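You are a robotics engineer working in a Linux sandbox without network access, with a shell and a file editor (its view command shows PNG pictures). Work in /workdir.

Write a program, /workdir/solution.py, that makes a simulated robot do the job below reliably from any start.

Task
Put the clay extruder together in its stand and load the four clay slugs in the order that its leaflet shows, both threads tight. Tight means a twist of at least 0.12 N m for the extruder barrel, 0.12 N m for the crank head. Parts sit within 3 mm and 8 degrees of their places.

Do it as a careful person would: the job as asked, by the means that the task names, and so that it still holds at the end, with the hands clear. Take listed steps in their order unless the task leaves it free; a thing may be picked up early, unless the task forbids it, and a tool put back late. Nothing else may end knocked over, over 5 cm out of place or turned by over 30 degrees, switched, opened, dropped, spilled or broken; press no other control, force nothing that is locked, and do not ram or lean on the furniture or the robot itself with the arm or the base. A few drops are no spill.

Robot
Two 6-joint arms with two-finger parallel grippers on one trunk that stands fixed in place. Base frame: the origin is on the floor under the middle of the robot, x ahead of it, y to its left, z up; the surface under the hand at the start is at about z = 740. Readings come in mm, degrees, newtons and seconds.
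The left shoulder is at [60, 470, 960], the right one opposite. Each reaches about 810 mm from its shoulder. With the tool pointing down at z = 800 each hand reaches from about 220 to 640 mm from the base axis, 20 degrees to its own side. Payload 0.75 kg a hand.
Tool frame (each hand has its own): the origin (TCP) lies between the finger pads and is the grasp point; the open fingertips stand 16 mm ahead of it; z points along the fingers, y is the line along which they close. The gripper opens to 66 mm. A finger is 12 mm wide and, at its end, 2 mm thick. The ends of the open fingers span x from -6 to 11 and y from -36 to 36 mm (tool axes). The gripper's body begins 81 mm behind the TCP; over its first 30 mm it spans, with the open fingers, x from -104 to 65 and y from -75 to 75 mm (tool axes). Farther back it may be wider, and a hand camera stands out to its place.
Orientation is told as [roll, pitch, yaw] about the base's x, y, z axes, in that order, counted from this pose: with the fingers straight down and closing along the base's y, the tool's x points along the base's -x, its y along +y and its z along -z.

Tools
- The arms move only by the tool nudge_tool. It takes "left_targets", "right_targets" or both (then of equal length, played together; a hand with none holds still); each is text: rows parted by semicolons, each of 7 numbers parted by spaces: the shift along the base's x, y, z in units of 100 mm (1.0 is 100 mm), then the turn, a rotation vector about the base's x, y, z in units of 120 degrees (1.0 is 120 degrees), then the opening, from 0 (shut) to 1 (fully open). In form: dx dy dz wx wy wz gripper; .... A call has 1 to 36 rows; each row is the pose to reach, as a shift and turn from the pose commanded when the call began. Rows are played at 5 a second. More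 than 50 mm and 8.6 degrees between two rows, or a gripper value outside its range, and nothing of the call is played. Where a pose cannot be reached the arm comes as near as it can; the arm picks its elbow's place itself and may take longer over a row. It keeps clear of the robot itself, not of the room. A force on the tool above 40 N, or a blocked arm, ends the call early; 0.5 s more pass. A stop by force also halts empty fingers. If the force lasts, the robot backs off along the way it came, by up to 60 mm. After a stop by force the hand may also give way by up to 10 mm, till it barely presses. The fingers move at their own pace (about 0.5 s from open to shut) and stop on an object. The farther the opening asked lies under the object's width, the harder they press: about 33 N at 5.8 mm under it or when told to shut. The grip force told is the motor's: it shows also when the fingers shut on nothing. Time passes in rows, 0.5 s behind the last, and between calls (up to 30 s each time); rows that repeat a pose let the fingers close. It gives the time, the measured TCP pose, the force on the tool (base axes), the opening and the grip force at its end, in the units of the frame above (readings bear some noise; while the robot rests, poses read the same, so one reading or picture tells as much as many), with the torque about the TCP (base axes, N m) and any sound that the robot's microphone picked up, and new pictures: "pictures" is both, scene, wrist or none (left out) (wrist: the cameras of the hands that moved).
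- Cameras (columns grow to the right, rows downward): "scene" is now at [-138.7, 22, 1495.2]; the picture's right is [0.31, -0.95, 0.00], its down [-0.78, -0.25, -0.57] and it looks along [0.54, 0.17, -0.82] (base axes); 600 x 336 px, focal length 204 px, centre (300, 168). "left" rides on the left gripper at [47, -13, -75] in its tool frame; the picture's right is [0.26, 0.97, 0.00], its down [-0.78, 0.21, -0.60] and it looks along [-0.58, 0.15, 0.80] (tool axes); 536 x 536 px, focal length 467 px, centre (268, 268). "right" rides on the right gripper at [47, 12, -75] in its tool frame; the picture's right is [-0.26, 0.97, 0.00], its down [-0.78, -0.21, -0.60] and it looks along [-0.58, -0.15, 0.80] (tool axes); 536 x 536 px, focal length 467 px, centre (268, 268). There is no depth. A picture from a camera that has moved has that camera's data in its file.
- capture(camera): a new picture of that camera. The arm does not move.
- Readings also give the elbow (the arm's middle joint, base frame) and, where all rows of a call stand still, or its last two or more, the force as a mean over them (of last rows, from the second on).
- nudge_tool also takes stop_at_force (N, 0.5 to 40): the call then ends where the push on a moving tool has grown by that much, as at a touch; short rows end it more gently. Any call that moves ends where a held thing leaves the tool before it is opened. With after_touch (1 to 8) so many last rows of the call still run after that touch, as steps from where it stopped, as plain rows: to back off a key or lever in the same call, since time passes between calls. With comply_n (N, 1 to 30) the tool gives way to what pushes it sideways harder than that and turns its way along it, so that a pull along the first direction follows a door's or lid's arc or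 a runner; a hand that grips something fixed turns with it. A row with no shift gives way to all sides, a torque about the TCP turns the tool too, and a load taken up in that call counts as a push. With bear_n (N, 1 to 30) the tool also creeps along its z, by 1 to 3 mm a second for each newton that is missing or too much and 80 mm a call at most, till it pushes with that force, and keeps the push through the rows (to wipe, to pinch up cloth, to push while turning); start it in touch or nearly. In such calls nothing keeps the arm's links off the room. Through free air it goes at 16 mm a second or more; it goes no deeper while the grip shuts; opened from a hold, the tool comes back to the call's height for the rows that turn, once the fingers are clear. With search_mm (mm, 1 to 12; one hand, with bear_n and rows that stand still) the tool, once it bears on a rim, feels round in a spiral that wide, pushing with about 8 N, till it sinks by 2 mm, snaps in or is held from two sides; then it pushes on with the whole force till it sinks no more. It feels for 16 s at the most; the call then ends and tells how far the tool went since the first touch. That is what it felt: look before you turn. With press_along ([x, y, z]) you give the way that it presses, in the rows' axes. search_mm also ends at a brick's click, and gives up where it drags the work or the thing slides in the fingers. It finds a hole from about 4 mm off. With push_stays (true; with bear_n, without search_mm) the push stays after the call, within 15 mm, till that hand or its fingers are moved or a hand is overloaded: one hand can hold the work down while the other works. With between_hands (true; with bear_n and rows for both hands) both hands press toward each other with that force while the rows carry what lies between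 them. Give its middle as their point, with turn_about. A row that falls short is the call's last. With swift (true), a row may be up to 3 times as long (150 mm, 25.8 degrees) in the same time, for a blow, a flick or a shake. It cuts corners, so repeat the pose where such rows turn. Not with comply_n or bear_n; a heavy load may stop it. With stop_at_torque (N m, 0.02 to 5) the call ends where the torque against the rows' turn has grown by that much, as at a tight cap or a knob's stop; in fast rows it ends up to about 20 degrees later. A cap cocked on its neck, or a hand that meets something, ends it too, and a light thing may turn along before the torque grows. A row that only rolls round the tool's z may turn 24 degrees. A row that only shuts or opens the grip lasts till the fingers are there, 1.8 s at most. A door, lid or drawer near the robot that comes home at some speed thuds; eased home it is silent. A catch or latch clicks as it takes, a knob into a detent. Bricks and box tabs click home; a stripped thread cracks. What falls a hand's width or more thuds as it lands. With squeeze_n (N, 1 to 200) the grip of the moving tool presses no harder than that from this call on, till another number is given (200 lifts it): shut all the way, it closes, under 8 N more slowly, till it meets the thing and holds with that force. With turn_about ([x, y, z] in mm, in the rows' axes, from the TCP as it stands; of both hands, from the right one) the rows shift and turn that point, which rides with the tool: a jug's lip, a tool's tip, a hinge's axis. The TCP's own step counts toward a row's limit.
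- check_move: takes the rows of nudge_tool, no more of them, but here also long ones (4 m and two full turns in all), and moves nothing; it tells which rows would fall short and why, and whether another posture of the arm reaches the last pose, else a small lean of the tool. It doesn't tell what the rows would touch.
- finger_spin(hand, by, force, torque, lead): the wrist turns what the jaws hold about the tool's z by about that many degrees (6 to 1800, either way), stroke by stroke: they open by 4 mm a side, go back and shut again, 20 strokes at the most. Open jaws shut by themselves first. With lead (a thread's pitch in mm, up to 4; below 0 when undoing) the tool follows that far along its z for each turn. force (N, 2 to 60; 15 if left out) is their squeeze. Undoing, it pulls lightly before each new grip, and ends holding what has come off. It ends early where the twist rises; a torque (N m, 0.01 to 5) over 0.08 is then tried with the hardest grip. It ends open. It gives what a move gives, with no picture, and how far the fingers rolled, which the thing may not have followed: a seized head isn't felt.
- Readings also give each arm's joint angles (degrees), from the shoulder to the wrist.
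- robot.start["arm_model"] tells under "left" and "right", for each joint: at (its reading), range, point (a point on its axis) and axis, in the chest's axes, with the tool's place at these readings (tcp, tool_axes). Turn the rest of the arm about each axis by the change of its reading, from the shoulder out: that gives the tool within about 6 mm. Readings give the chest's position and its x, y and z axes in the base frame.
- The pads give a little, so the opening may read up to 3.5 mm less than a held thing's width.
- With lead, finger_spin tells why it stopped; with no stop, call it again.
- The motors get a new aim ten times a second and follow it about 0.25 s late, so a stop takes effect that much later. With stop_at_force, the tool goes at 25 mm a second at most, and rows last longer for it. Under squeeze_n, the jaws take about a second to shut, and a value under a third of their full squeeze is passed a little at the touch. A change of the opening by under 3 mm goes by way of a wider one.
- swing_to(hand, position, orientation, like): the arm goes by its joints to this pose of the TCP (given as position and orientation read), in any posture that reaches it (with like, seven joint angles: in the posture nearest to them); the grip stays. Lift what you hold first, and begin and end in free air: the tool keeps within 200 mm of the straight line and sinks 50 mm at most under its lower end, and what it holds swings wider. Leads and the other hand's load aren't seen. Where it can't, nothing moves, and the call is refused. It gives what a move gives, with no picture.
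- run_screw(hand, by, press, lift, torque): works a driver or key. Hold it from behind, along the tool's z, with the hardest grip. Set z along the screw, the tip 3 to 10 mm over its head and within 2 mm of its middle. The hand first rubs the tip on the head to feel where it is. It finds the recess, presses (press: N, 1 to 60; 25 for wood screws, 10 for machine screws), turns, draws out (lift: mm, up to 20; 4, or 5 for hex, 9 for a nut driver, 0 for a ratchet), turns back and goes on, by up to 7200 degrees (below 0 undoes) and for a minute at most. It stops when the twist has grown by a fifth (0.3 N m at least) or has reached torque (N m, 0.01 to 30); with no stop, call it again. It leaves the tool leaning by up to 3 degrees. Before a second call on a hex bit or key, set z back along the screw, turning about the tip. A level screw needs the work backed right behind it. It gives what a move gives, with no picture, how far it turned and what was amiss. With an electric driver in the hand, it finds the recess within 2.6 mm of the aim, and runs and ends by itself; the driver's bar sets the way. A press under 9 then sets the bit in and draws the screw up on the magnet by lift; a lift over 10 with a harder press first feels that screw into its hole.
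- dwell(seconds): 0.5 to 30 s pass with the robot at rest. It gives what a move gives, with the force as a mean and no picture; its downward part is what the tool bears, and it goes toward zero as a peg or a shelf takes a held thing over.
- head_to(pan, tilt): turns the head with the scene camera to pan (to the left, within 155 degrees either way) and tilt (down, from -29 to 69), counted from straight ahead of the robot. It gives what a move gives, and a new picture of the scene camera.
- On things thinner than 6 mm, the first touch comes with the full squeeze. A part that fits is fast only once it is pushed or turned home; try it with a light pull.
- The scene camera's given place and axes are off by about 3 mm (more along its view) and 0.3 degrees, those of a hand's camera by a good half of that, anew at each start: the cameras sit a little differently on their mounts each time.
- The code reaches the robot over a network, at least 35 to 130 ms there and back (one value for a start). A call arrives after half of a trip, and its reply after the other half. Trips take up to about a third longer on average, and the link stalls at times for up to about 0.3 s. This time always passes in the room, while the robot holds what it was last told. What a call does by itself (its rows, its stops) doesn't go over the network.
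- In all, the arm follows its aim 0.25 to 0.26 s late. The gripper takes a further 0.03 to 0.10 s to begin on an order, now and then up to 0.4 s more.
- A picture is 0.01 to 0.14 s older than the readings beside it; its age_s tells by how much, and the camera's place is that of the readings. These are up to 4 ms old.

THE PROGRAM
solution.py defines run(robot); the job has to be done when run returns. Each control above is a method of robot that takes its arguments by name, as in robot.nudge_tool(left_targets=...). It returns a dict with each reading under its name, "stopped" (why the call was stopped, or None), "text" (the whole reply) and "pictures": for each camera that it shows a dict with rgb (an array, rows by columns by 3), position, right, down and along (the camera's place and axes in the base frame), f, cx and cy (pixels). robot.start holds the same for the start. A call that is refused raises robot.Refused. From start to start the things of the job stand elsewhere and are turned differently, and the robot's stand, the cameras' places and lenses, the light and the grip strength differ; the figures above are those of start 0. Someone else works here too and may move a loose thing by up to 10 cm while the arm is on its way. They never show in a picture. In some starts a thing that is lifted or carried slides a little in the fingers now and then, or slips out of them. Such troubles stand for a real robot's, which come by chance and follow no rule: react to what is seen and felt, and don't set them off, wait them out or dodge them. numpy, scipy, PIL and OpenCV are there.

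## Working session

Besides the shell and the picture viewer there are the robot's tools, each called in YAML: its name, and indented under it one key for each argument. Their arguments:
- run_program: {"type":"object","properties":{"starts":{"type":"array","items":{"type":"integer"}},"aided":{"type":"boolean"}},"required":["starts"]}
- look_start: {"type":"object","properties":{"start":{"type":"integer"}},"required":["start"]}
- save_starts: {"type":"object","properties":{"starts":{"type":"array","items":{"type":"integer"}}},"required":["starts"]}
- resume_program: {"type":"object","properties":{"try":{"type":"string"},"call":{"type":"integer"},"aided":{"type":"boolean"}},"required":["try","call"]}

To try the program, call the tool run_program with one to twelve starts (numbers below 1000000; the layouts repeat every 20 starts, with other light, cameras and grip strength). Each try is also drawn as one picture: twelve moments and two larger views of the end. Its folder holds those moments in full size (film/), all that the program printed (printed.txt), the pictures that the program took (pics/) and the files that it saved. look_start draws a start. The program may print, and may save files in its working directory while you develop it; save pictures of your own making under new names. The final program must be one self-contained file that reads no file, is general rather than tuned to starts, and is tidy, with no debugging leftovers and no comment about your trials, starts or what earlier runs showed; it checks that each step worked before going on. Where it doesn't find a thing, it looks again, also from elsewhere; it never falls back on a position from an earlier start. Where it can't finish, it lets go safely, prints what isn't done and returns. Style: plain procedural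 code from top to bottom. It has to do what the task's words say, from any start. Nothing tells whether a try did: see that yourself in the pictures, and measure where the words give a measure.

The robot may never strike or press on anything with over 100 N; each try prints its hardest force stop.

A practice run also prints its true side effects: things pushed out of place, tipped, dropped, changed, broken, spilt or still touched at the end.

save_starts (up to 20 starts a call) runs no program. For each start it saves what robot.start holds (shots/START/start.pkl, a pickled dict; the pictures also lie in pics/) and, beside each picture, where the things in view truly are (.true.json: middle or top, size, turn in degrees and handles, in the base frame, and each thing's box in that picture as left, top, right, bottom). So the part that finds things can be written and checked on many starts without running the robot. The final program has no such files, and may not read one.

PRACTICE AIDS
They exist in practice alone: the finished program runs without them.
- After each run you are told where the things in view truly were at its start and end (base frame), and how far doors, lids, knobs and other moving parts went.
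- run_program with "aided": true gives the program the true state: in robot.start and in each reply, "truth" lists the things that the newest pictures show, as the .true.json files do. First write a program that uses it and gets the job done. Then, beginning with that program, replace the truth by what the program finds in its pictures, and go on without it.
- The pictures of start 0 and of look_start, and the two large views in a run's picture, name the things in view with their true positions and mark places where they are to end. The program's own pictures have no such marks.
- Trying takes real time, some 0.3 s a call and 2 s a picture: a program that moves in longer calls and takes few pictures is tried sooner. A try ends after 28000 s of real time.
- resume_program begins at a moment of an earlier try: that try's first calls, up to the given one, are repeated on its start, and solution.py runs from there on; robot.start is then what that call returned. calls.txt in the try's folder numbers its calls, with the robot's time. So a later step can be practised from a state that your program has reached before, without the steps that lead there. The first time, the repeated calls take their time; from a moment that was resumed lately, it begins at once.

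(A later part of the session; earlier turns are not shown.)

View /workdir/view/tmp.png

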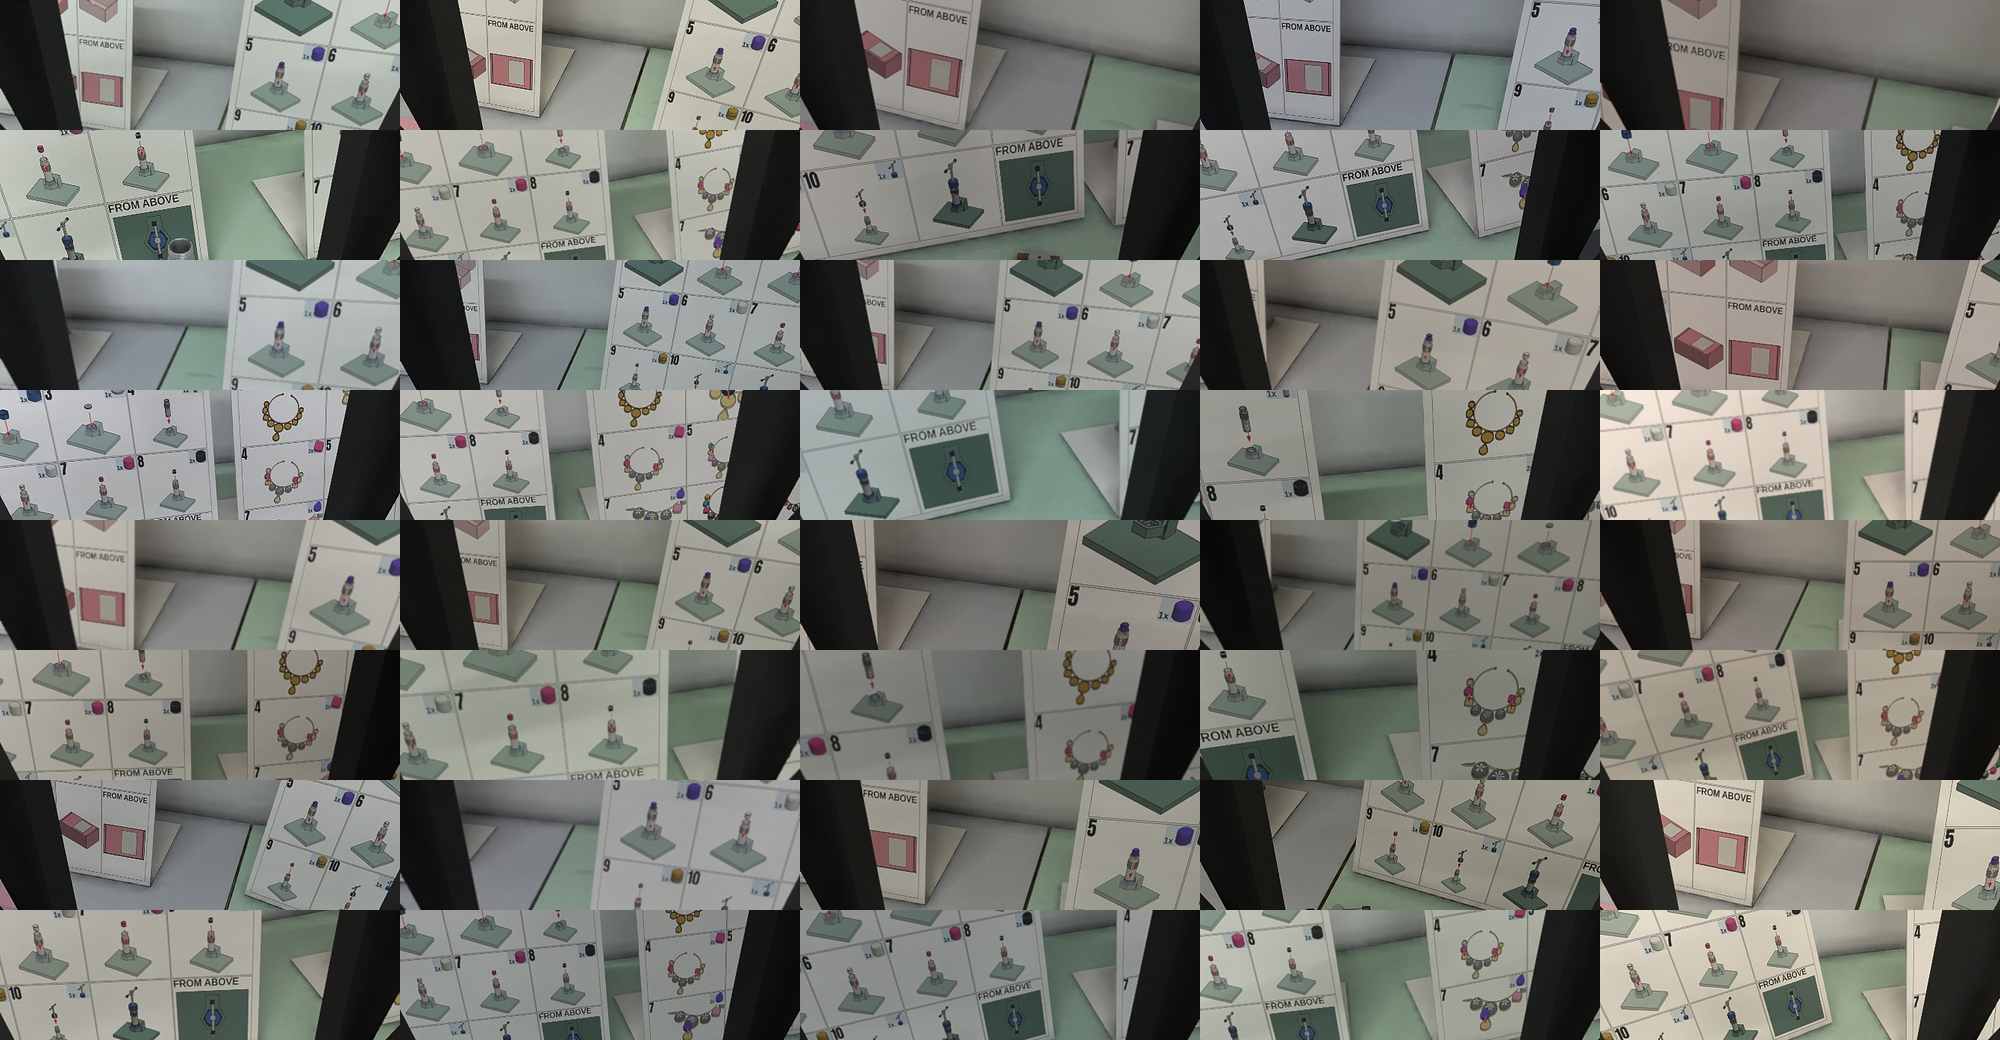

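```bash
cd /workdir; cat > solution.py <<'E'
import numpy as np, os, sys, pickle
from scipy.spatial.transform import Rotation as Rot
R0=np.diag([-1.,1,-1])
def Rof(o): return Rot.from_euler('xyz',o,degrees=True).as_matrix()@R0
def run(robot):
    print(os.getcwd(), sys.argv, __file__ if '__file__' in globals() else None, os.listdir('.'), sys.version)
    print([a for a in dir(robot) if not a.startswith('_')])
    last={'r':robot.start}
    cmd={h:[np.array(robot.start[h+'_position']),Rof(robot.start[h+'_orientation'])] for h in ('left','right')}
    def move(h,p,o,g=1,pics='wrist',**kw):
        p=np.array(p,float);R=Rof(o)
        d=p-cmd[h][0]; w=Rot.from_matrix(R@cmd[h][1].T).as_rotvec(degrees=True)
        n=int(max(1,np.ceil(np.linalg.norm(d)/35),np.ceil(np.linalg.norm(w)/8)))
        rows=[list(d*(i+1)/n/100)+list(w*(i+1)/n/120)+[g] for i in range(n)]
        rows+= [rows[-1]]*2
        r=robot.nudge_tool(**{h+'_targets':';'.join(' '.join('%.5f'%v for v in row) for row in rows)},pictures=pics,**kw)
        cmd[h]=[p,R]
        print(h,p,o,'->',r[h+'_position'],r[h+'_orientation'],r[h+'_force'],r[h+'_torque'],r['stopped'],r['clock'])
        last['r']=r
        return r
    r=move('left',[300,330,1000],[0,0,0],pics='none')
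    print(r['text']); print(r.keys())
    r=move('right',[420,-10,980],[0,-30,10])
    print(r['text']); print(r.keys())
    r=move('right',[520,-60,950],[0,-30,10])
    r=move('right',[520,60,950],[0,-30,10])
    r=move('right',[425,-15,880],[0,0,0])
    r=move('right',[425,-15,830],[0,0,0])
    r=move('right',[440,-15,840],[0,30,0])
    r=move('right',[400,-15,820],[0,-20,0])
    r=move('right',[400,-15,880],[0,0,0],pics='none')
    r=move('right',[530,13,880],[0,0,0],pics='none')
    r=move('right',[530,13,800],[0,0,0])
    r=move('right',[530,13,880],[0,0,0],pics='none')
    r=move('right',[490,-235,880],[0,0,0],pics='none')
    r=move('right',[490,-235,800],[0,0,0])
    r=move('right',[460,-235,790],[0,-30,0])
    r=move('right',[470,-160,820],[0,-20,0])
    r=move('right',[530,-160,860],[0,0,0])
    r=move('right',[300,-330,1000],[0,0,0],pics='scene')
    r=move('left',[420,137,830],[0,-20,0])
    r=move('left',[470,137,850],[0,0,0])
    r=move('left',[300,330,1000],[0,0,0],pics='none')
    r=robot.head_to(pan=0,tilt=45)
    print(r['text'])
E
```

```text
(no output)
```

run_program:
  starts: [0]
  aided: true

```text
start 0: the program ran to its end; ended at 42 s after 22 calls; force stops 0; side effects: none; picture: runs/003_start0/film.png
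truly, at the start (base frame, mm): extruder nozzle middle [539.0, 13.0, 749.0], turned 169.0 degrees; die disc middle [497.0, -235.0, 757.0], turned -88.0 degrees; purple clay slug middle [379.0, -153.0, 747.0], turned -7.0 degrees; white clay slug middle [370.0, 121.0, 747.0], turned -46.0 degrees; black clay slug middle [413.0, 156.0, 747.0], turned -100.0 degrees; extruder barrel middle [552.0, -161.0, 783.0], turned -97.0 degrees; crank head middle [485.0, 137.0, 779.0], turned 54.0 degrees; extruder stand middle [425.0, -15.0, 765.0], turned -90.0 degrees; label middle [393.0, 323.0, 802.0], turned -90.0 degrees; die rest middle [497.0, -235.0, 747.0], turned -88.0 degrees; oval teal stone middle [365.0, -335.0, 745.0], turned -90.0 degrees; label stand middle [395.0, 323.0, 771.0], turned -90.0 degrees; small daisy stone middle [330.0, -382.0, 745.0], turned -70.0 degrees; purple teardrop stone middle [398.0, -384.0, 745.0], turned -115.0 degrees; pink mailer right inner wall middle [343.0, 413.0, 741.0], turned to -0.0 degrees (shut 90.0, open 0.0); extruder leaflet middle [696.0, 1.0, 873.0], turned -93.0 degrees
truly, at the end (base frame, mm): extruder nozzle middle [539.0, 13.0, 749.0], turned 169.0 degrees; extruder barrel middle [552.0, -161.0, 783.0], turned -97.0 degrees; crank head middle [485.0, 137.0, 779.0], turned 54.0 degrees; label middle [393.0, 323.0, 802.0], turned -90.0 degrees; label stand middle [395.0, 323.0, 771.0], turned -90.0 degrees; small daisy stone middle [330.0, -382.0, 745.0], turned -70.0 degrees; pink mailer right inner wall middle [343.0, 413.0, 741.0], turned to -0.0 degrees (shut 90.0, open 0.0); oval teal stone middle [365.0, -335.0, 745.0], turned -90.0 degrees; purple teardrop stone middle [398.0, -384.0, 745.0], turned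 -115.0 degrees; pink mailer right outer wall middle [343.0, 475.0, 741.0], turned to -0.0 degrees (shut 90.0, open 0.0); pink mailer right front ear middle [265.0, 484.0, 741.0], turned to -0.0 degrees (shut 90.0, open 0.0); round yellow stone middle [430.0, -335.0, 745.0], turned -105.0 degrees; brass necklace middle [394.0, -540.0, 753.0], turned -90.0 degrees; square pink stone middle [465.0, -382.0, 745.0], turned -80.0 degrees; setting pad middle [395.0, -540.0, 745.0], turned -90.0 degrees; pink mailer right back ear middle [421.0, 484.0, 741.0], turned to 0.0 degrees (shut 90.0, open 0.0)
truly, parts that move: pink mailer right inner wall turns from 90 (shut) to 0 (open) degrees: -0 at the start, -0 to -0 on the way, -0 at the end; pink mailer right outer wall turns from 90 (shut) to 0 (open) degrees: -0 at the start, -0 to -0 on the way, -0 at the end; pink mailer right front ear turns from 90 (shut) to 0 (open) degrees: -0 at the start, -0 to -0 on the way, -0 at the end; pink mailer right back ear turns from 90 (shut) to 0 (open) degrees: 0 at the start, 0 to 0 on the way, 0 at the end; pink mailer front wall turns from 90 (shut) to 0 (open) degrees: 0 at the start, 0 to 0 on the way, 0 at the end; pink mailer right lid wing turns from 90 (shut) to 0 (open) degrees: 0 at the start, 0 to 0 on the way, 0 at the end
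.0] [-0.23, 0.1, 0.08] None 12.1
right [400. -15. 820.] [0, -20, 0] -> [393.1, -73.1, 804.1] [-1.0, -27.1, 0.8] [9.2, 13.9, -6.1] [-0.27, 0.08, -0.16] None 14.6
right [400. -15. 880.] [0, 0, 0] -> [392.8, -70.8, 866.8] [-0.6, -7.0, 0.2] [-5.9, -6.8, -6.4] [0.19, -0.26, 0.04] None 16.2
right [530.  13. 880.] [0, 0, 0] -> [503.6, -43.9, 877.0] [0.5, -7.8, 0.0] [-8.2, -7.2, 1.5] [0.08, -0.23, 0.01] None 17.8
right [530.  13. 800.] [0, 0, 0] -> [502.1, -45.3, 795.1] [0.3, -7.3, 0.2] [-13.2, -14.0, 2.3] [-0.19, 0.25, -0.01] None 19.4
right [530.  13. 880.] [0, 0, 0] -> [506.7, -43.3, 871.9] [0.9, -8.1, 0.0] [-7.7, -7.6, 1.6] [0.13, -0.23, -0.03] None 20.6
right [ 490. -235.  880.] [0, 0, 0] -> [461.4, -294.2, 861.2] [0.3, -6.3, 0.0] [14.7, 6.6, -2.2] [-0.21, 0.26, -0.01] None 23.4
right [ 490. -235.  800.] [0, 0, 0] -> [466.5, -291.2, 796.3] [1.2, -8.1, -0.2] [4.3, 1.6, 5.7] [-0.08, 0.29, -0.03] None 24.9
right [ 460. -235.  790.] [0, -30, 0] -> [432.9, -293.9, 777.8] [0.4, -36.9, 0.5] [6.9, 3.1, -5.6] [0.17, 0.26, 0.1] None 27.0
right [ 470. -160.  820.] [0, -20, 0] -> [441.2, -221.6, 808.1] [0.5, -27.3, 0.5] [-6.3, -5.7, -1.3] [0.22, -0.12, 0.18] None 28.6
right [ 530. -160.  860.] [0, 0, 0] -> [503.3, -215.2, 851.3] [0.8, -7.8, 0.2] [-13.4, -8.4, 0.1] [0.14, -0.32, 0.03] None 30.2
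right [ 300. -330. 1000.] [0, 0, 0] -> [276.0, -388.6, 994.6] [1.0, -7.8, 0.2] [8.6, 5.1, 1.8] [0.03, -0.31, -0.01] None 33.3
left [420. 137. 830.] [0, -20, 0] -> [417.4, 144.0, 835.7] [-0.1, -19.8, 0.1] [-8.3, 10.6, 4.5] [0.33, 0.24, 0.17] None 36.1
left [470. 137. 850.] [0, 0, 0] -> [465.7, 137.5, 852.0] [-0.5, -0.4, -0.1] [-17.0, 14.2, -0.9] [-0.17, -0.37, 0.02] None 37.7
left [ 300.  330. 1000.] [0, 0, 0] -> [302.4, 328.6, 996.3] [-0.3, 0.1, -0.1] [12.3, -7.6, 0.7] [-0.13, -0.4, -0.01] None 40.5
clock: 41.8
left_position: [301.6, 329.3, 996.2]
left_orientation: [-0.2, 0.3, -0.1]
left_force: [7.9, -6.2, -1.2]
left_torque: [-0.25, -0.35, 0.04]
left_opening: 65.8
left_grasp_force: 0.0
left_joint angles: [30.0, -13.4, 0.0, 116.9, 0.4, 76.7, 29.8]
left_elbow: [49.9, 475.5, 1266.6]
right_position: [274.9, -389.5, 993.7]
right_orientation: [0.9, -7.6, 0.1]
right_force: [6.3, 3.2, 0.5]
right_torque: [0.03, -0.22, 0.0]
right_opening: 66.1
right_grasp_force: 0.0
right_joint angles: [22.3, -28.4, 0.0, 130.0, -2.1, 71.0, 22.7]
right_elbow: [-23.2, -500.3, 1252.2]
chest position: [-0.1, -0.1, 960.2]
chest axes: [[1.0, 0.0, 0.0], [0.0, 1.0, 0.0], [0.0, 0.0, 1.0]]
head pan, tilt: [0.1, 45.1]
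```

```bash
cd /workdir; ls runs/003_start0 runs/003_start0/pics | head -70; head -c 5000 runs/003_start0/printed.txt; cut -c1-200 runs/003_start0/calls.txt | head
```

```text
runs/003_start0:
calls.txt
film
film.png
pics
printed.txt
solution.py

runs/003_start0/pics:
000_left.json
000_left.png
000_right.json
000_right.png
000_scene.json
000_scene.png
002_right.json
002_right.png
003_right.json
003_right.png
005_right.json
005_right.png
006_right.json
006_right.png
007_right.json
007_right.png
008_right.json
008_right.png
010_right.json
010_right.png
014_right.json
014_right.png
018_right.json
018_right.png
019_right.json
019_right.png
020_right.json
020_right.png
022_right.json
022_right.png
023_scene.json
023_scene.png
024_left.json
024_left.png
025_left.json
025_left.png
028_scene.json
028_scene.png
['Refused', 'start']
left [ 300.  330. 1000.] [0, 0, 0] -> [298.8, 329.9, 997.4] [0.2, 0.7, 0.1] [11.6, -7.4, 3.6] [0.1, 0.37, 0.04] None 2.2
clock: 2.2
left_position: [298.8, 329.9, 997.4]
left_orientation: [0.2, 0.7, 0.1]
left_force: [11.6, -7.4, 3.6]
left_mean force: [10.72, -6.99, 3.28]
left_torque: [0.1, 0.37, 0.04]
left_opening: 65.8
left_grasp_force: 0.0
left_joint angles: [30.2, -13.6, 0.0, 116.8, 0.3, 77.6, 30.2]
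left_elbow: [50.8, 476.7, 1267.0]
right_position: [333.4, -119.3, 982.7]
right_orientation: [-0.8, 0.4, 0.0]
right_force: [-3.4, -3.3, -0.9]
right_mean force: [-2.43, -3.63, -2.19]
right_torque: [0.27, -0.13, 0.03]
right_opening: 66.1
right_grasp_force: 0.2
right_joint angles: [52.1, 18.3, 0.0, 80.0, -0.1, 82.5, 52.0]
right_elbow: [151.2, -349.3, 1226.2]
left joints allow a turn about the tool's z of: [200.0, -140.0]
chest position: [-0.1, -0.1, 960.2]
chest axes: [[1.0, 0.0, 0.0], [0.0, 1.0, 0.0], [0.0, 0.0, 1.0]]
head pan, tilt: [17.8, 55.4]
dict_keys(['stopped', 'text', 'clock', 'left_position', 'left_orientation', 'left_force', 'left_mean force', 'left_torque', 'left_opening', 'left_grasp_force', 'left_joint angles', 'left_elbow', 'right_position', 'right_orientation', 'right_force', 'right_mean force', 'right_torque', 'right_opening', 'right_grasp_force', 'right_joint angles', 'right_elbow', "left joints allow a turn about the tool's z of", 'chest position', 'chest axes', 'head pan, tilt', 'truth', 'pictures'])
right [420. -10. 980.] [0, -30, 10] -> [418.8, -10.9, 979.7] [0.4, -29.9, 10.2] [4.4, 5.8, 4.9] [-0.24, 0.23, -0.13] None 4.2
clock: 4.2
left_position: [298.6, 330.1, 997.3]
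left_orientation: [0.2, 0.7, 0.1]
left_force: [11.0, -6.1, 3.6]
left_mean force: [10.82, -5.92, 3.22]
left_torque: [0.12, 0.37, 0.03]
left_opening: 65.8
left_grasp_force: 0.0
left_joint angles: [30.2, -13.7, 0.0, 116.9, 0.2, 77.5, 30.2]
left_elbow: [49.1, 476.3, 1265.7]
right_position: [418.8, -10.9, 979.7]
right_orientation: [0.4, -29.9, 10.2]
right_force: [4.4, 5.8, 4.9]
right_mean force: [-5.88, -10.1, -1.28]
right_torque: [-0.24, 0.23, -0.13]
right_opening: 66.1
right_grasp_force: 0.1
right_joint angles: [59.3, 32.9, 0.0, 62.2, -24.1, 66.0, 55.2]
right_elbow: [168.9, -290.2, 1181.4]
right joints allow a turn about the tool's z of: [120.0, -230.0]
chest position: [-0.1, -0.1, 960.2]
chest axes: [[1.0, 0.0, 0.0], [0.0, 1.0, 0.0], [0.0, 0.0, 1.0]]
head pan, tilt: [17.8, 55.4]
dict_keys(['stopped', 'text', 'clock', 'left_position', 'left_orientation', 'left_force', 'left_mean force', 'left_torque', 'left_opening', 'left_grasp_force', 'left_joint angles', 'left_elbow', 'right_position', 'right_orientation', 'right_force', 'right_mean force', 'right_torque', 'right_opening', 'right_grasp_force', 'right_joint angles', 'right_elbow', "right joints allow a turn about the tool's z of", 'chest position', 'chest axes', 'head pan, tilt', 'truth', 'pictures'])
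right [520. -60. 950.] [0, -30, 10] -> [515.0, -59.1, 948.2] [0.2, -29.7, 10.3] [-15.5, -15.9, -2.2] [-0.3, 0.15, -0.13] None 6.1
right [520.  60. 950.] [0, -30, 10] -> [519.5, 7.7, 947.6] [0.5, -30.0, 10.1] [3.7, 2.7, 2.2] [-0.24, 0.19, -0.12] None 7.4
right [425. -15. 880.] [0, 0, 0] -> [421.4, -68.6, 859.7] [-1.2, 1.0, 0.1] [3.4, 4.3, -6.8] [0.18, -0.25, 0.05] None 9.3
right [425. -15. 830.] [0, 0, 0] -> [424.6, -65.3, 835.3] [0.7, -0.7, 0.1] [3.4, 2.5, 4.0] [-0.28, 0.15, 0.08] None 10.7
right [440. -15. 840.] [0, 30, 0] -> [433.6, -67.8, 836.4] [0.2, 22.3, -0.2] [-1.8, -0.9, 2.0] [-0.23, 0.1, 0.08] None 12.1
right [400. -15. 820.] [0, -20, 0] -> [393.1, -73.1, 804.1] [-1.0, -27.1, 0.8] [9.2, 13.9, -6.1] [-0.27, 0.08, -0.16] None 14.6
right [400. -15. 880.] [0, 0, 0] -> [392.8, -70.8, 866.8] [-0.6, -7.0, 0.2] [-5.9, -6.8, -6.4] [0.19, -0.26, 0.04] None 16.2
right [530.  13. 880.] [0, 0, 0] -> [503.6, -43.9, 877.0] [0.5, -7.8, 0.0] [-8.2, -7.2, 1.5] [0.08, -0.23, 0.01] None 17.8
right [530.  13. 800.] [0, 0, 0] -> [502.1, -45.3, 795.1] [0.3, -7.3, 0.2] [-13.2, -14.0, 2.3] [-0.19, 0.25, -0.01] None 19.4
right [530.  13. 880.] [0, 0, 0] -> [506.7, -43.3, 871.9] [0.9, -8.1, 0.0] [-7.7, -7.6, 1.6] [0.13, -0.23, -0.03] None 20.6
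right [ 490. -235.  880.] [0, 0, 0] -> [461.4, -294.2, 861.2] [0.3, -6.3, 0.0] [14.7, 6.6, -2.2] [-0.21, 0.26, -0.01] None 23.4
right [ 490. -235.  800.] [0, 0, 0] -> [466.5, -291.2, 796.3] [1.2, -8.1, -0.2] [4.3, 1.6, 5.7] [-0.08, 0.29, -0.03] None 24.9
right [ 460. -235.  790.] [0, -30, 0] -> [432.9, -293.9, 777.8] [0.4, -36.9, 0.5] [6.9, 3.1, -5.6] [0.17, 0.26, 0.1] None 27.0
right [ 470. -160.  820.] [0, -20, 0] -> [441.2, -221.6, 808.1] [0.5, -27.3, 0.5] [-6.3, -5.7, -1.3] [0.22, -0.12, 0.18] None 28.6
right [ 530. -160.  860.] [0, 0, 0] -> [503.3, -215.2, 851.3] [0.8, -7.8, 0.2] [-13.4, -8.4, 0.1] [0.14, -0.32, 0.03] None 30.2
right [ 300. -330. 1000.] [0, 0, 0] -> [276.01 2.2 s nudge_tool
2 4.2 s nudge_tool
3 6.1 s nudge_tool
4 7.4 s nudge_tool
5 9.3 s nudge_tool
6 10.7 s nudge_tool
7 12.1 s nudge_tool
8 14.6 s nudge_tool
9 16.2 s nudge_tool
10 17.8 s nudge_tool
```

```bash
cd /workdir; cat > dev/mont.py <<'E'
import sys
from PIL import Image, ImageDraw
# usage: mont.py out cols size files...
out,cols,size=sys.argv[1],int(sys.argv[2]),int(sys.argv[3]); fs=sys.argv[4:]
rows=(len(fs)+cols-1)//cols
W=Image.new('RGB',(cols*size,rows*size))
for i,f in enumerate(fs):
    im=Image.open(f).convert('RGB')
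    if im.size[0]==im.size[1]: im=im.rotate(180)
    s=size/max(im.size); im=im.resize((int(im.size[0]*s),int(im.size[1]*s)),Image.LANCZOS)
    d=ImageDraw.Draw(im); d.text((3,3),'/'.join(f.split('/')[-3::2]),fill=(255,255,0))
    W.paste(im,((i%cols)*size,(i//cols)*size))
W.save(out)
E
P=runs/003_start0/pics; python3 dev/mont.py view/tmp.png 3 536 $P/002_right.png $P/003_right.png $P/005_right.png $P/007_right.png $P/008_right.png $P/010_right.png $P/014_right.png $P/024_left.png $P/025_left.png
```

```text
(no output)
```

View /workdir/view/tmp.png

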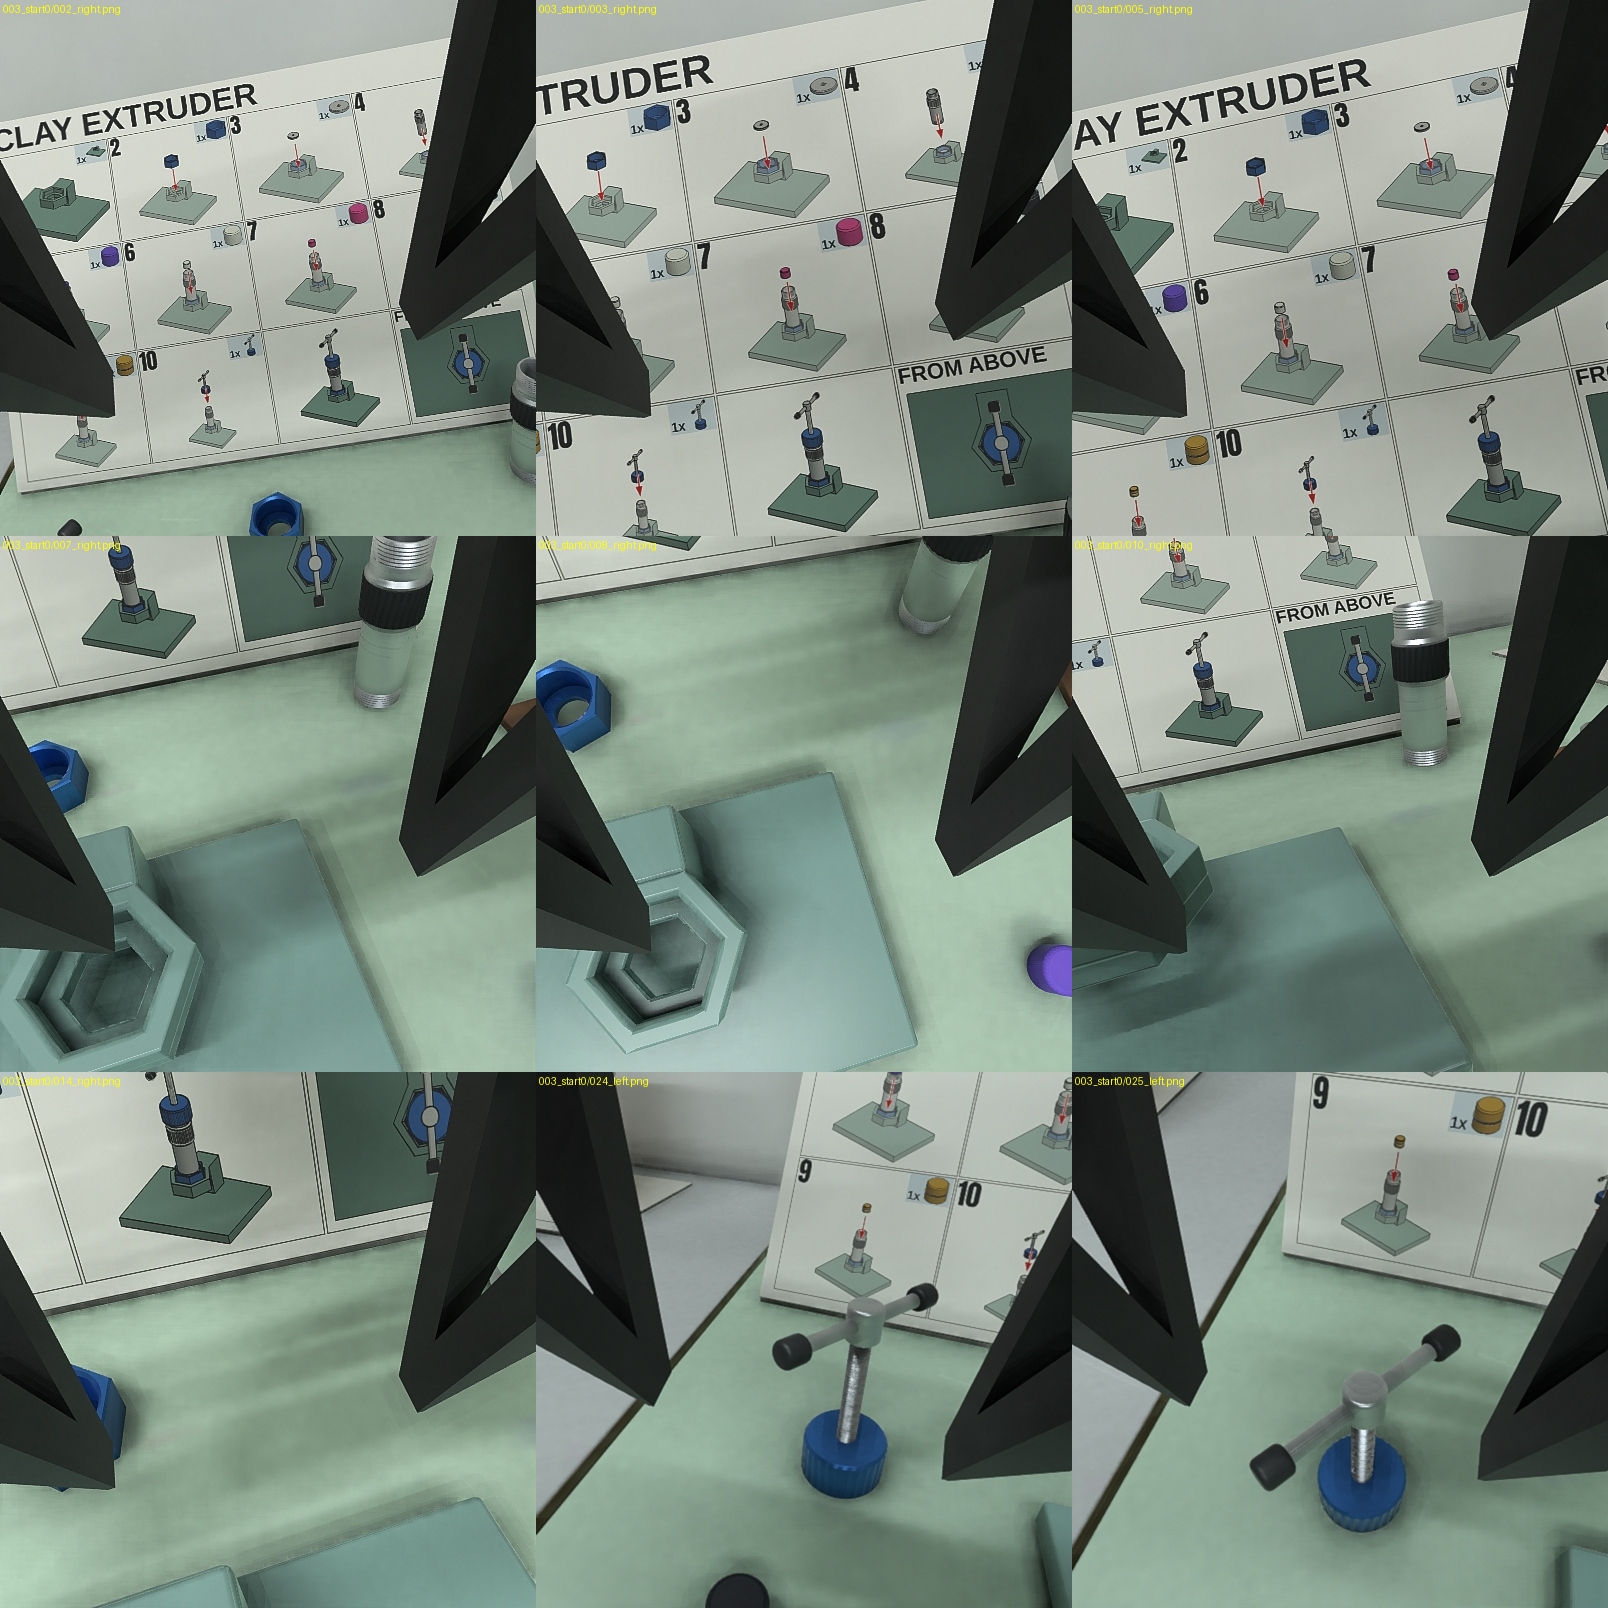

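```bash
cd /workdir; cat > dev/kin.py <<'E'
import numpy as np, pickle
from scipy.spatial.transform import Rotation as Rot
R0=np.diag([-1.,1,-1])
JI=[0,1,3,4,5,6]
def Rof(o): return Rot.from_euler('xyz',o,degrees=True).as_matrix()@R0
def rv(v): return Rot.from_rotvec(v,degrees=True).as_matrix()
def logR(R): return Rot.from_matrix(R).as_rotvec(degrees=True)
def model(start,h):
    m=start['arm_model'][h]
    ax=np.array(m['axis'])[JI]; ax/=np.linalg.norm(ax,axis=1)[:,None]
    U,_,V=np.linalg.svd(np.array(m['tool_axes']).T)
    c=np.array([0,0,960.])
    return dict(at=np.array(m['at'])[JI],pt=np.array(m['point'])[JI]+c,ax=ax,tcp=np.array(m['tcp'])+c,R=U@V,rng=np.array(m['range'])[JI])
def fk(m,q):
    R=np.eye(3);t=np.zeros(3);A=[];P=[]
    for j in range(6):
        A.append(R@m['ax'][j]);P.append(R@m['pt'][j]+t)
        Rj=rv(m['ax'][j]*(q[j]-m['at'][j]))
        t=t+R@(m['pt'][j]-Rj@m['pt'][j]);R=R@Rj
    p=R@m['tcp']+t;A=np.array(A);P=np.array(P)
    J=np.vstack([np.radians(np.cross(A,p-P)).T,A.T])
    return p,R@m['R'],J
def ik(m,p,R,q):
    q=np.array(q,float)
    for i in range(60):
        pp,RR,J=fk(m,q)
        e=np.r_[p-pp,logR(R@RR.T)]
        if np.abs(e).max()<1e-3: break
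        d=np.linalg.solve(J.T@J+1e-4*np.eye(6),J.T@e)
        q=q+d*min(1,15/np.abs(d).max())
    return q,np.abs(e).max()
E
cat > dev/exp1.py <<'E'
def run(robot):
    log=[]
    M={h:model(robot.start,h) for h in ('left','right')}
    cmd={h:[np.array(robot.start[h+'_position']),Rof(robot.start[h+'_orientation'])] for h in M}
    qc={h:np.array(robot.start[h+'_joint angles'])[JI] for h in M}
    def move(h,p,R,g=1,pics='none',hold=1,tag='',**kw):
        p=np.array(p,float)
        q,e=ik(M[h],p,R,qc[h])
        assert e<.01,(p,e)
        d=p-cmd[h][0]; w=logR(R@cmd[h][1].T)
        n=int(max(1,np.ceil(np.linalg.norm(d)/35),np.ceil(np.linalg.norm(w)/8)))
        rows=[list(d*(i+1)/n/100)+list(w*(i+1)/n/120)+[g] for i in range(n)]
        rows+= [rows[-1]]*hold
        r=robot.nudge_tool(**{h+'_targets':';'.join(' '.join('%.6f'%v for v in row) for row in rows)},pictures=pics,**kw)
        cmd[h]=[p,R];qc[h]=q
        log.append(dict(h=h,tag=tag,qc=q,pc=p,Rc=R,r={k:v for k,v in r.items() if k!='pictures'}))
        return r
    move('left',[300,330,1000],Rof([0,0,0]))
    for P,o in (([380,-60,880],[0,-15,45]),([400,-250,850],[0,-15,0])):
        move('right',P,Rof(o),tag='base')
        q0=qc['right'].copy()
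        for j in range(6):
            for s in [4,2,1.5,1,.5,0,-.5,-1,-1.5,-2,-2.2,-2.4,-2.6,0]:
                q=q0.copy();q[j]+=s*(1 if j<3 else 1.)
                p,R,_=fk(M['right'],q)
                move('right',p,R,tag='j%d %.1f'%(j,s))
        for i in range(3):
            r=robot.dwell(seconds=2); log.append(dict(h='right',tag='dwell',qc=qc['right'],pc=cmd['right'][0],Rc=cmd['right'][1],r=r))
    pickle.dump((robot.start,log),open('log.pkl','wb'))
E
cat dev/kin.py dev/exp1.py > solution.py
```

```text
(no output)
```

run_program:
  starts: [0]

```text
start 0: the program ran to its end; ended at 191 s after 177 calls; force stops 0; side effects: none; picture: runs/004_start0/film.png
truly, at the start (base frame, mm): extruder nozzle middle [539.0, 13.0, 749.0], turned 169.0 degrees; die disc middle [497.0, -235.0, 757.0], turned -88.0 degrees; purple clay slug middle [379.0, -153.0, 747.0], turned -7.0 degrees; white clay slug middle [370.0, 121.0, 747.0], turned -46.0 degrees; black clay slug middle [413.0, 156.0, 747.0], turned -100.0 degrees; extruder barrel middle [552.0, -161.0, 783.0], turned -97.0 degrees; crank head middle [485.0, 137.0, 779.0], turned 54.0 degrees; extruder stand middle [425.0, -15.0, 765.0], turned -90.0 degrees; label middle [393.0, 323.0, 802.0], turned -90.0 degrees; die rest middle [497.0, -235.0, 747.0], turned -88.0 degrees; oval teal stone middle [365.0, -335.0, 745.0], turned -90.0 degrees; label stand middle [395.0, 323.0, 771.0], turned -90.0 degrees; small daisy stone middle [330.0, -382.0, 745.0], turned -70.0 degrees; purple teardrop stone middle [398.0, -384.0, 745.0], turned -115.0 degrees; pink mailer right inner wall middle [343.0, 413.0, 741.0], turned to -0.0 degrees (shut 90.0, open 0.0); extruder leaflet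 middle [696.0, 1.0, 873.0], turned -93.0 degrees
truly, at the end (base frame, mm): extruder nozzle middle [539.0, 13.0, 749.0], turned 169.0 degrees; die disc middle [497.0, -235.0, 757.0], turned -88.0 degrees; white clay slug middle [370.0, 121.0, 747.0], turned -46.0 degrees; black clay slug middle [413.0, 156.0, 747.0], turned -100.0 degrees; extruder barrel middle [552.0, -161.0, 783.0], turned -97.0 degrees; crank head middle [485.0, 137.0, 779.0], turned 54.0 degrees; round yellow stone middle [430.0, -335.0, 745.0], turned -105.0 degrees; die rest middle [497.0, -235.0, 747.0], turned -88.0 degrees; purple teardrop stone middle [398.0, -384.0, 745.0], turned -115.0 degrees; small daisy stone middle [330.0, -382.0, 745.0], turned -70.0 degrees; square pink stone middle [465.0, -382.0, 745.0], turned -80.0 degrees; label middle [393.0, 323.0, 802.0], turned -90.0 degrees; label stand middle [395.0, 323.0, 771.0], turned -90.0 degrees; extruder stand middle [425.0, -15.0, 765.0], turned -90.0 degrees; pink mailer right inner wall middle [343.0, 413.0, 741.0], turned to -0.0 degrees (shut 90.0, open 0.0); pink mailer right outer wall middle [343.0, 475.0, 741.0], turned to -0.0 degrees (shut 90.0, open 0.0)
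truly, parts that move: pink mailer right inner wall turns from 90 (shut) to 0 (open) degrees: -0 at the start, -0 to -0 on the way, -0 at the end; pink mailer right outer wall turns from 90 (shut) to 0 (open) degrees: -0 at the start, -0 to -0 on the way, -0 at the end; pink mailer right front ear turns from 90 (shut) to 0 (open) degrees: -0 at the start, -0 to -0 on the way, -0 at the end; pink mailer right back ear turns from 90 (shut) to 0 (open) degrees: 0 at the start, 0 to 0 on the way, 0 at the end
```

```bash
cd /workdir; cat > dev/an1.py <<'E'
import sys; sys.path.insert(0,'dev')
from kin import *
np.set_printoptions(precision=2,suppress=True,linewidth=200)
st,log=pickle.load(open('runs/004_start0/log.pkl','rb'))
m=model(st,'right')
for i,l in enumerate(log[1:89]):
    r=l['r'];q=np.array(r['right_joint angles'])[JI]
    p=np.array(r['right_position']);R=Rof(r['right_orientation'])
    pp,RR,J=fk(m,q)
    q2,_=ik(m,p,R,q)
    F=np.r_[r['right_force'],r['right_torque']]
    Jm=np.vstack([np.degrees(J[:3])/1000,J[3:]])
    if i<44 or i>70 and i%2: print('%-8s'%l['tag'],'err',l['qc']-q2,'tau',Jm.T@F,'fk',round(np.linalg.norm(pp-p),1))
E
python3 dev/an1.py
```

```text
base     err [ 0.15  0.72 -0.14 -0.99 -0.16  0.68] tau [ 0.   -2.71 -2.54  0.07 -0.65  0.07] fk 0.4
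j0 4.0   err [ 0.2   0.39 -0.39 -1.08  0.13  0.88] tau [-0.32  0.34  3.08  0.01  1.85  0.03] fk 0.5
j0 2.0   err [ 0.22  0.4  -0.4  -1.27  0.04  1.1 ] tau [ 0.18 -0.05  1.89  0.02  1.15 -0.02] fk 0.3
j0 1.5   err [ 0.3   0.34 -0.34 -1.31 -0.05  1.21] tau [ 0.33  0.46  2.72  0.05  1.58 -0.04] fk 0.5
j0 1.0   err [ 0.28  0.33 -0.33 -1.37 -0.25  1.32] tau [ 0.33  0.77  3.48  0.06  1.96 -0.03] fk 0.1
j0 0.5   err [ 0.13  0.34 -0.3  -1.36 -0.29  1.27] tau [0.24 0.06 1.91 0.22 1.33 0.09] fk 0.2
j0 0.0   err [ 0.12  0.28 -0.22 -1.23 -0.32  1.17] tau [ 0.31 -0.23  0.83  0.16  0.76  0.04] fk 0.3
j0 -0.5  err [ 0.25  0.31 -0.33 -1.47  0.08  1.46] tau [ 0.51 -1.83 -2.31  0.09 -0.79 -0.01] fk 0.4
j0 -1.0  err [ 0.22  0.3  -0.29 -1.46 -0.14  1.33] tau [ 0.14 -0.29  0.78 -0.04  0.41 -0.06] fk 0.3
j0 -1.5  err [ 0.11  0.28 -0.32 -1.33 -0.11  1.24] tau [ 0.22 -1.18 -0.72  0.1   0.05  0.02] fk 0.6
j0 -2.0  err [ 0.2   0.3  -0.33 -1.36 -0.11  1.34] tau [ 0.31 -0.99 -0.73  0.17 -0.01  0.09] fk 0.5
j0 -2.2  err [-0.    0.26 -0.3  -1.14 -0.14  0.9 ] tau [ 0.7  -0.07  1.31  0.28  0.85  0.01] fk 0.6
j0 -2.4  err [ 0.12  0.25 -0.29 -1.14 -0.13  0.92] tau [ 0.67 -1.52 -2.02  0.22 -0.68  0.04] fk 0.6
j0 -2.6  err [ 0.13  0.25 -0.36 -1.11 -0.07  1.2 ] tau [ 0.58 -0.8  -1.    0.14 -0.37  0.01] fk 0.4
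j0 0.0   err [ 0.35  0.23 -0.55 -1.13  0.25  0.94] tau [-0.77 -0.3  -0.52 -0.2  -0.36  0.01] fk 0.7
j1 4.0   err [ 0.29  0.59 -0.64 -1.15  0.04  0.88] tau [-0.49  0.17  3.47 -0.06  2.22  0.01] fk 0.5
j1 2.0   err [ 0.27 -1.4  -0.54 -1.27 -0.05  0.95] tau [ 0.12  1.99 -1.09 -0.06 -1.25 -0.05] fk 0.4
j1 1.5   err [ 0.27 -1.38 -0.35 -1.32 -0.25  1.  ] tau [ 0.34  1.09 -2.22  0.13 -1.69  0.04] fk 0.6
j1 1.0   err [ 0.31 -1.62 -0.33 -1.41 -0.22  1.09] tau [-0.03  2.36 -0.33  0.06 -1.22  0.05] fk 0.4
j1 0.5   err [ 0.3  -1.52 -0.34 -1.43 -0.2   1.11] tau [ 0.19  1.29 -2.43  0.11 -1.93  0.04] fk 0.7
j1 0.0   err [ 0.33 -1.52 -0.28 -1.45 -0.04  1.17] tau [ 0.03  1.12 -2.14  0.01 -1.67 -0.  ] fk 0.4
j1 -0.5  err [ 0.34 -1.71 -0.28 -1.48 -0.46  1.2 ] tau [ 0.45  3.23  1.5   0.2  -0.25  0.03] fk 0.3
j1 -1.0  err [ 0.3  -1.67 -0.35 -1.37 -0.34  1.11] tau [-0.28  3.56  1.92 -0.04 -0.07  0.  ] fk 0.2
j1 -1.5  err [ 0.31 -1.67 -0.22 -1.4  -0.36  1.17] tau [ 0.14  3.74  1.75  0.08 -0.21  0.01] fk 0.1
j1 -2.0  err [ 0.33 -1.65 -0.15 -1.42 -0.44  1.12] tau [ 0.    2.08 -0.53  0.02 -0.94  0.01] fk 0.6
j1 -2.2  err [ 0.38 -1.7  -0.14 -1.41 -0.4   1.16] tau [ 0.16  2.58  0.29  0.1  -0.89  0.04] fk 0.4
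j1 -2.4  err [ 0.41 -1.66 -0.17 -1.54 -0.4   1.37] tau [ 0.28  2.05 -0.2   0.16 -0.64  0.02] fk 0.4
j1 -2.6  err [ 0.41 -1.63 -0.05 -1.5  -0.45  1.36] tau [ 0.15  1.26 -1.94  0.09 -1.62  0.02] fk 0.2
j1 0.0   err [ 0.47  0.83 -0.17 -1.31 -0.32  1.39] tau [-0.18 -1.37 -0.1   0.01  0.49  0.03] fk 0.4
j2 4.0   err [ 0.61  0.73  0.41 -1.55 -0.5   1.57] tau [ 0.19 -2.85 -3.08 -0.06 -1.14 -0.04] fk 0.3
j2 2.0   err [ 0.57  0.6  -0.51 -1.32 -0.67  1.51] tau [ 0.5   1.01  4.2   0.1   2.76 -0.04] fk 0.4
j2 1.5   err [ 0.57  0.6  -0.61 -1.35 -0.65  1.44] tau [0.04 1.39 4.75 0.05 2.84 0.  ] fk 0.4
j2 1.0   err [ 0.58  0.59 -0.38 -1.38 -0.67  1.49] tau [-0.49  1.41  5.12 -0.08  2.89  0.01] fk 0.3
j2 0.5   err [ 0.53  0.56 -0.66 -1.39 -0.45  1.36] tau [-0.35  1.15  4.07  0.    2.64  0.02] fk 0.5
j2 0.0   err [ 0.46  0.46 -0.58 -1.37 -0.33  1.2 ] tau [-0.26  1.26  5.07 -0.01  3.24  0.01] fk 0.7
j2 -0.5  err [ 0.45  0.36 -0.65 -1.32 -0.36  1.16] tau [-0.18  1.21  4.75  0.01  2.98  0.01] fk 0.9
j2 -1.0  err [ 0.47  0.37 -0.41 -1.42 -0.29  1.18] tau [ 0.09  1.74  5.72  0.09  3.25 -0.  ] fk 0.8
j2 -1.5  err [ 0.42  0.33 -0.69 -1.35 -0.18  1.1 ] tau [-0.39  0.53  2.76 -0.06  1.95  0.  ] fk 0.4
j2 -2.0  err [ 0.41  0.27 -0.62 -1.37 -0.28  1.02] tau [-0.41  1.97  5.09 -0.03  2.76  0.02] fk 0.2
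j2 -2.2  err [ 0.41  0.32 -0.37 -1.34 -0.58  1.01] tau [-0.29  2.15  5.49  0.    2.95  0.04] fk 0.6
j2 -2.4  err [ 0.44  0.27 -0.45 -1.41 -0.24  1.09] tau [ 0.16  0.02  0.52  0.04  0.5  -0.02] fk 0.4
j2 -2.6  err [ 0.44  0.27 -0.65 -1.41 -0.24  1.09] tau [-0.51  0.84  1.61 -0.13  0.8  -0.03] fk 0.4
j2 0.0   err [ 0.43  0.34 -0.04 -1.45 -0.13  1.04] tau [ 0.05 -2.34 -3.31 -0.11 -1.4  -0.05] fk 0.5
j3 4.0   err [ 0.44  0.29 -0.38 -1.2  -0.04  1.25] tau [-0.05 -2.13 -3.37 -0.03 -1.45 -0.07] fk 0.4
j5 4.0   err [ 0.42  0.11 -0.18 -1.23 -0.11  1.4 ] tau [-0.71 -0.41 -0.12 -0.15 -0.11  0.05] fk 0.5
j5 1.5   err [ 0.48  0.11 -0.22 -1.46 -0.09  1.22] tau [ 0.29 -1.08 -1.21  0.05 -0.4  -0.  ] fk 0.4
j5 0.5   err [ 0.46  0.07 -0.16 -1.35 -0.24  0.92] tau [-0.17 -0.68 -0.99  0.01 -0.53  0.06] fk 0.3
j5 -0.5  err [ 0.46  0.1  -0.23 -1.35 -0.22  1.08] tau [-0.42  0.81  2.54 -0.    1.3   0.06] fk 0.5
j5 -1.5  err [ 0.47  0.09 -0.21 -1.4  -0.34  0.99] tau [-0.17  0.23  0.65 -0.03  0.17  0.03] fk 0.5
j5 -2.2  err [ 0.44  0.11 -0.23 -1.44 -0.45  1.15] tau [-0.4   0.89  2.3  -0.07  1.12  0.04] fk 0.3
j5 -2.6  err [ 0.44  0.07 -0.11 -1.45 -0.62  1.14] tau [0.03 0.78 2.31 0.1  1.18 0.07] fk 0.7
dwell    err [ 0.41  0.07 -0.15 -1.45 -0.36  1.49] tau [-0.1  -0.64 -1.09 -0.06 -0.63 -0.04] fk 0.4
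dwell    err [ 0.4   0.08 -0.27 -1.44 -0.26  1.48] tau [-0.24 -0.09 -0.32 -0.06 -0.24 -0.03] fk 0.8
```

```bash
cd /workdir; cat > dev/an1.py <<'E'
import sys; sys.path.insert(0,'dev')
from kin import *
import matplotlib; matplotlib.use('Agg'); import matplotlib.pyplot as plt
st,log=pickle.load(open('runs/004_start0/log.pkl','rb'))
m=model(st,'right')
E=[];Q=[];T=[]
for i,l in enumerate(log[1:]):
    r=l['r'];q=np.array(r['right_joint angles'])[JI]
    E.append(l['qc']-q);Q.append(l['qc'])
    pp,RR,J=fk(m,q)
    F=np.r_[r.get('right_mean force',r['right_force']),r['right_torque']]
    Jm=np.vstack([np.degrees(J[:3])/1000,J[3:]]); T.append(Jm.T@F)
E=np.array(E);Q=np.array(Q);T=np.array(T)
f,a=plt.subplots(6,1,figsize=(16,12))
for j in range(6):
    a[j].plot(E[:,j],'.-');a[j].plot(np.clip(np.r_[0,np.diff(Q[:,j])],-2,2)/4,'r.');a[j].grid()
    if j<3:a[j].plot(-T[:,j]/4,'g-',lw=.5)
plt.tight_layout();plt.savefig('view/tmp.png',dpi=80)
E
python3 dev/an1.py; pip list 2>/dev/null | head -50
```

```text
Traceback (most recent call last):
  File "/workdir/dev/an1.py", line 3, in <module>
    import matplotlib; matplotlib.use('Agg'); import matplotlib.pyplot as plt
    ^^^^^^^^^^^^^^^^^
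ModuleNotFoundError: No module named 'matplotlib'
```

```bash
cd /workdir; python3 -c "
import pkgutil; print([m.name for m in pkgutil.iter_modules() if 'site-packages' in str(m.module_finder.path)])"; which gcc g++; cat > dev/plot.py <<'E'
import numpy as np, cv2
COL=[(200,60,0),(0,0,220),(0,150,0),(150,0,150),(0,140,200),(90,90,90)]
def plot(panels,out='view/tmp.png',W=1400,H=170):
    ims=[]
    for name,series in panels:
        im=np.full((H,W,3),255,np.uint8)
        S=[(np.arange(len(s)),np.array(s,float)) if np.ndim(s)==1 else (np.array(s[0],float),np.array(s[1],float)) for s in series]
        x0=min(s[0].min() for s in S);x1=max(s[0].max() for s in S);y0=min(np.nanmin(s[1]) for s in S);y1=max(np.nanmax(s[1]) for s in S)+1e-9
        X=lambda x:int(60+(x-x0)/(x1-x0)*(W-70));Y=lambda y:int(H-15-(y-y0)/(y1-y0)*(H-25))
        for y in np.linspace(y0,y1,5):
            cv2.line(im,(60,Y(y)),(W,Y(y)),(225,225,225));cv2.putText(im,'%.2f'%y,(2,Y(y)+4),0,.38,(0,0,0))
        for x in np.linspace(x0,x1,11): cv2.putText(im,'%.4g'%x,(X(x)-15,H-2),0,.35,(0,0,0))
        if y0<0<y1: cv2.line(im,(60,Y(0)),(W,Y(0)),(120,120,120))
        for k,(x,y) in enumerate(S):
            P=[(X(a),Y(b)) for a,b in zip(x,y) if np.isfinite(b)]
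            if np.ndim(series[k])==1: cv2.polylines(im,[np.array(P)],False,COL[k%6],1,cv2.LINE_AA)
            for p in P: cv2.circle(im,p,2,COL[k%6],-1)
        cv2.putText(im,name,(65,14),0,.45,(0,0,0));ims.append(im)
    cv2.imwrite(out,np.vstack(ims))
E
sed -i 's/^import matplotlib.*/from plot import plot/; /^f,a=/,$d' dev/an1.py; echo "plot([('j%d'%j,[E[:,j],np.clip(np.r_[0,np.diff(Q[:,j])],-2,2)/4]) for j in range(6)])" >> dev/an1.py; python3 dev/an1.py
```

```text
['OpenGL', 'PIL', 'absl', 'etils', 'fsspec', 'glfw', 'importlib_resources', 'mujoco', 'numpy', 'scipy', 'typing_extensions', 'zipp']which: no gcc in (/usr/local/sbin:/usr/local/bin:/usr/sbin:/usr/bin:/sbin:/bin)
which: no g++ in (/usr/local/sbin:/usr/local/bin:/usr/sbin:/usr/bin:/sbin:/bin)
```

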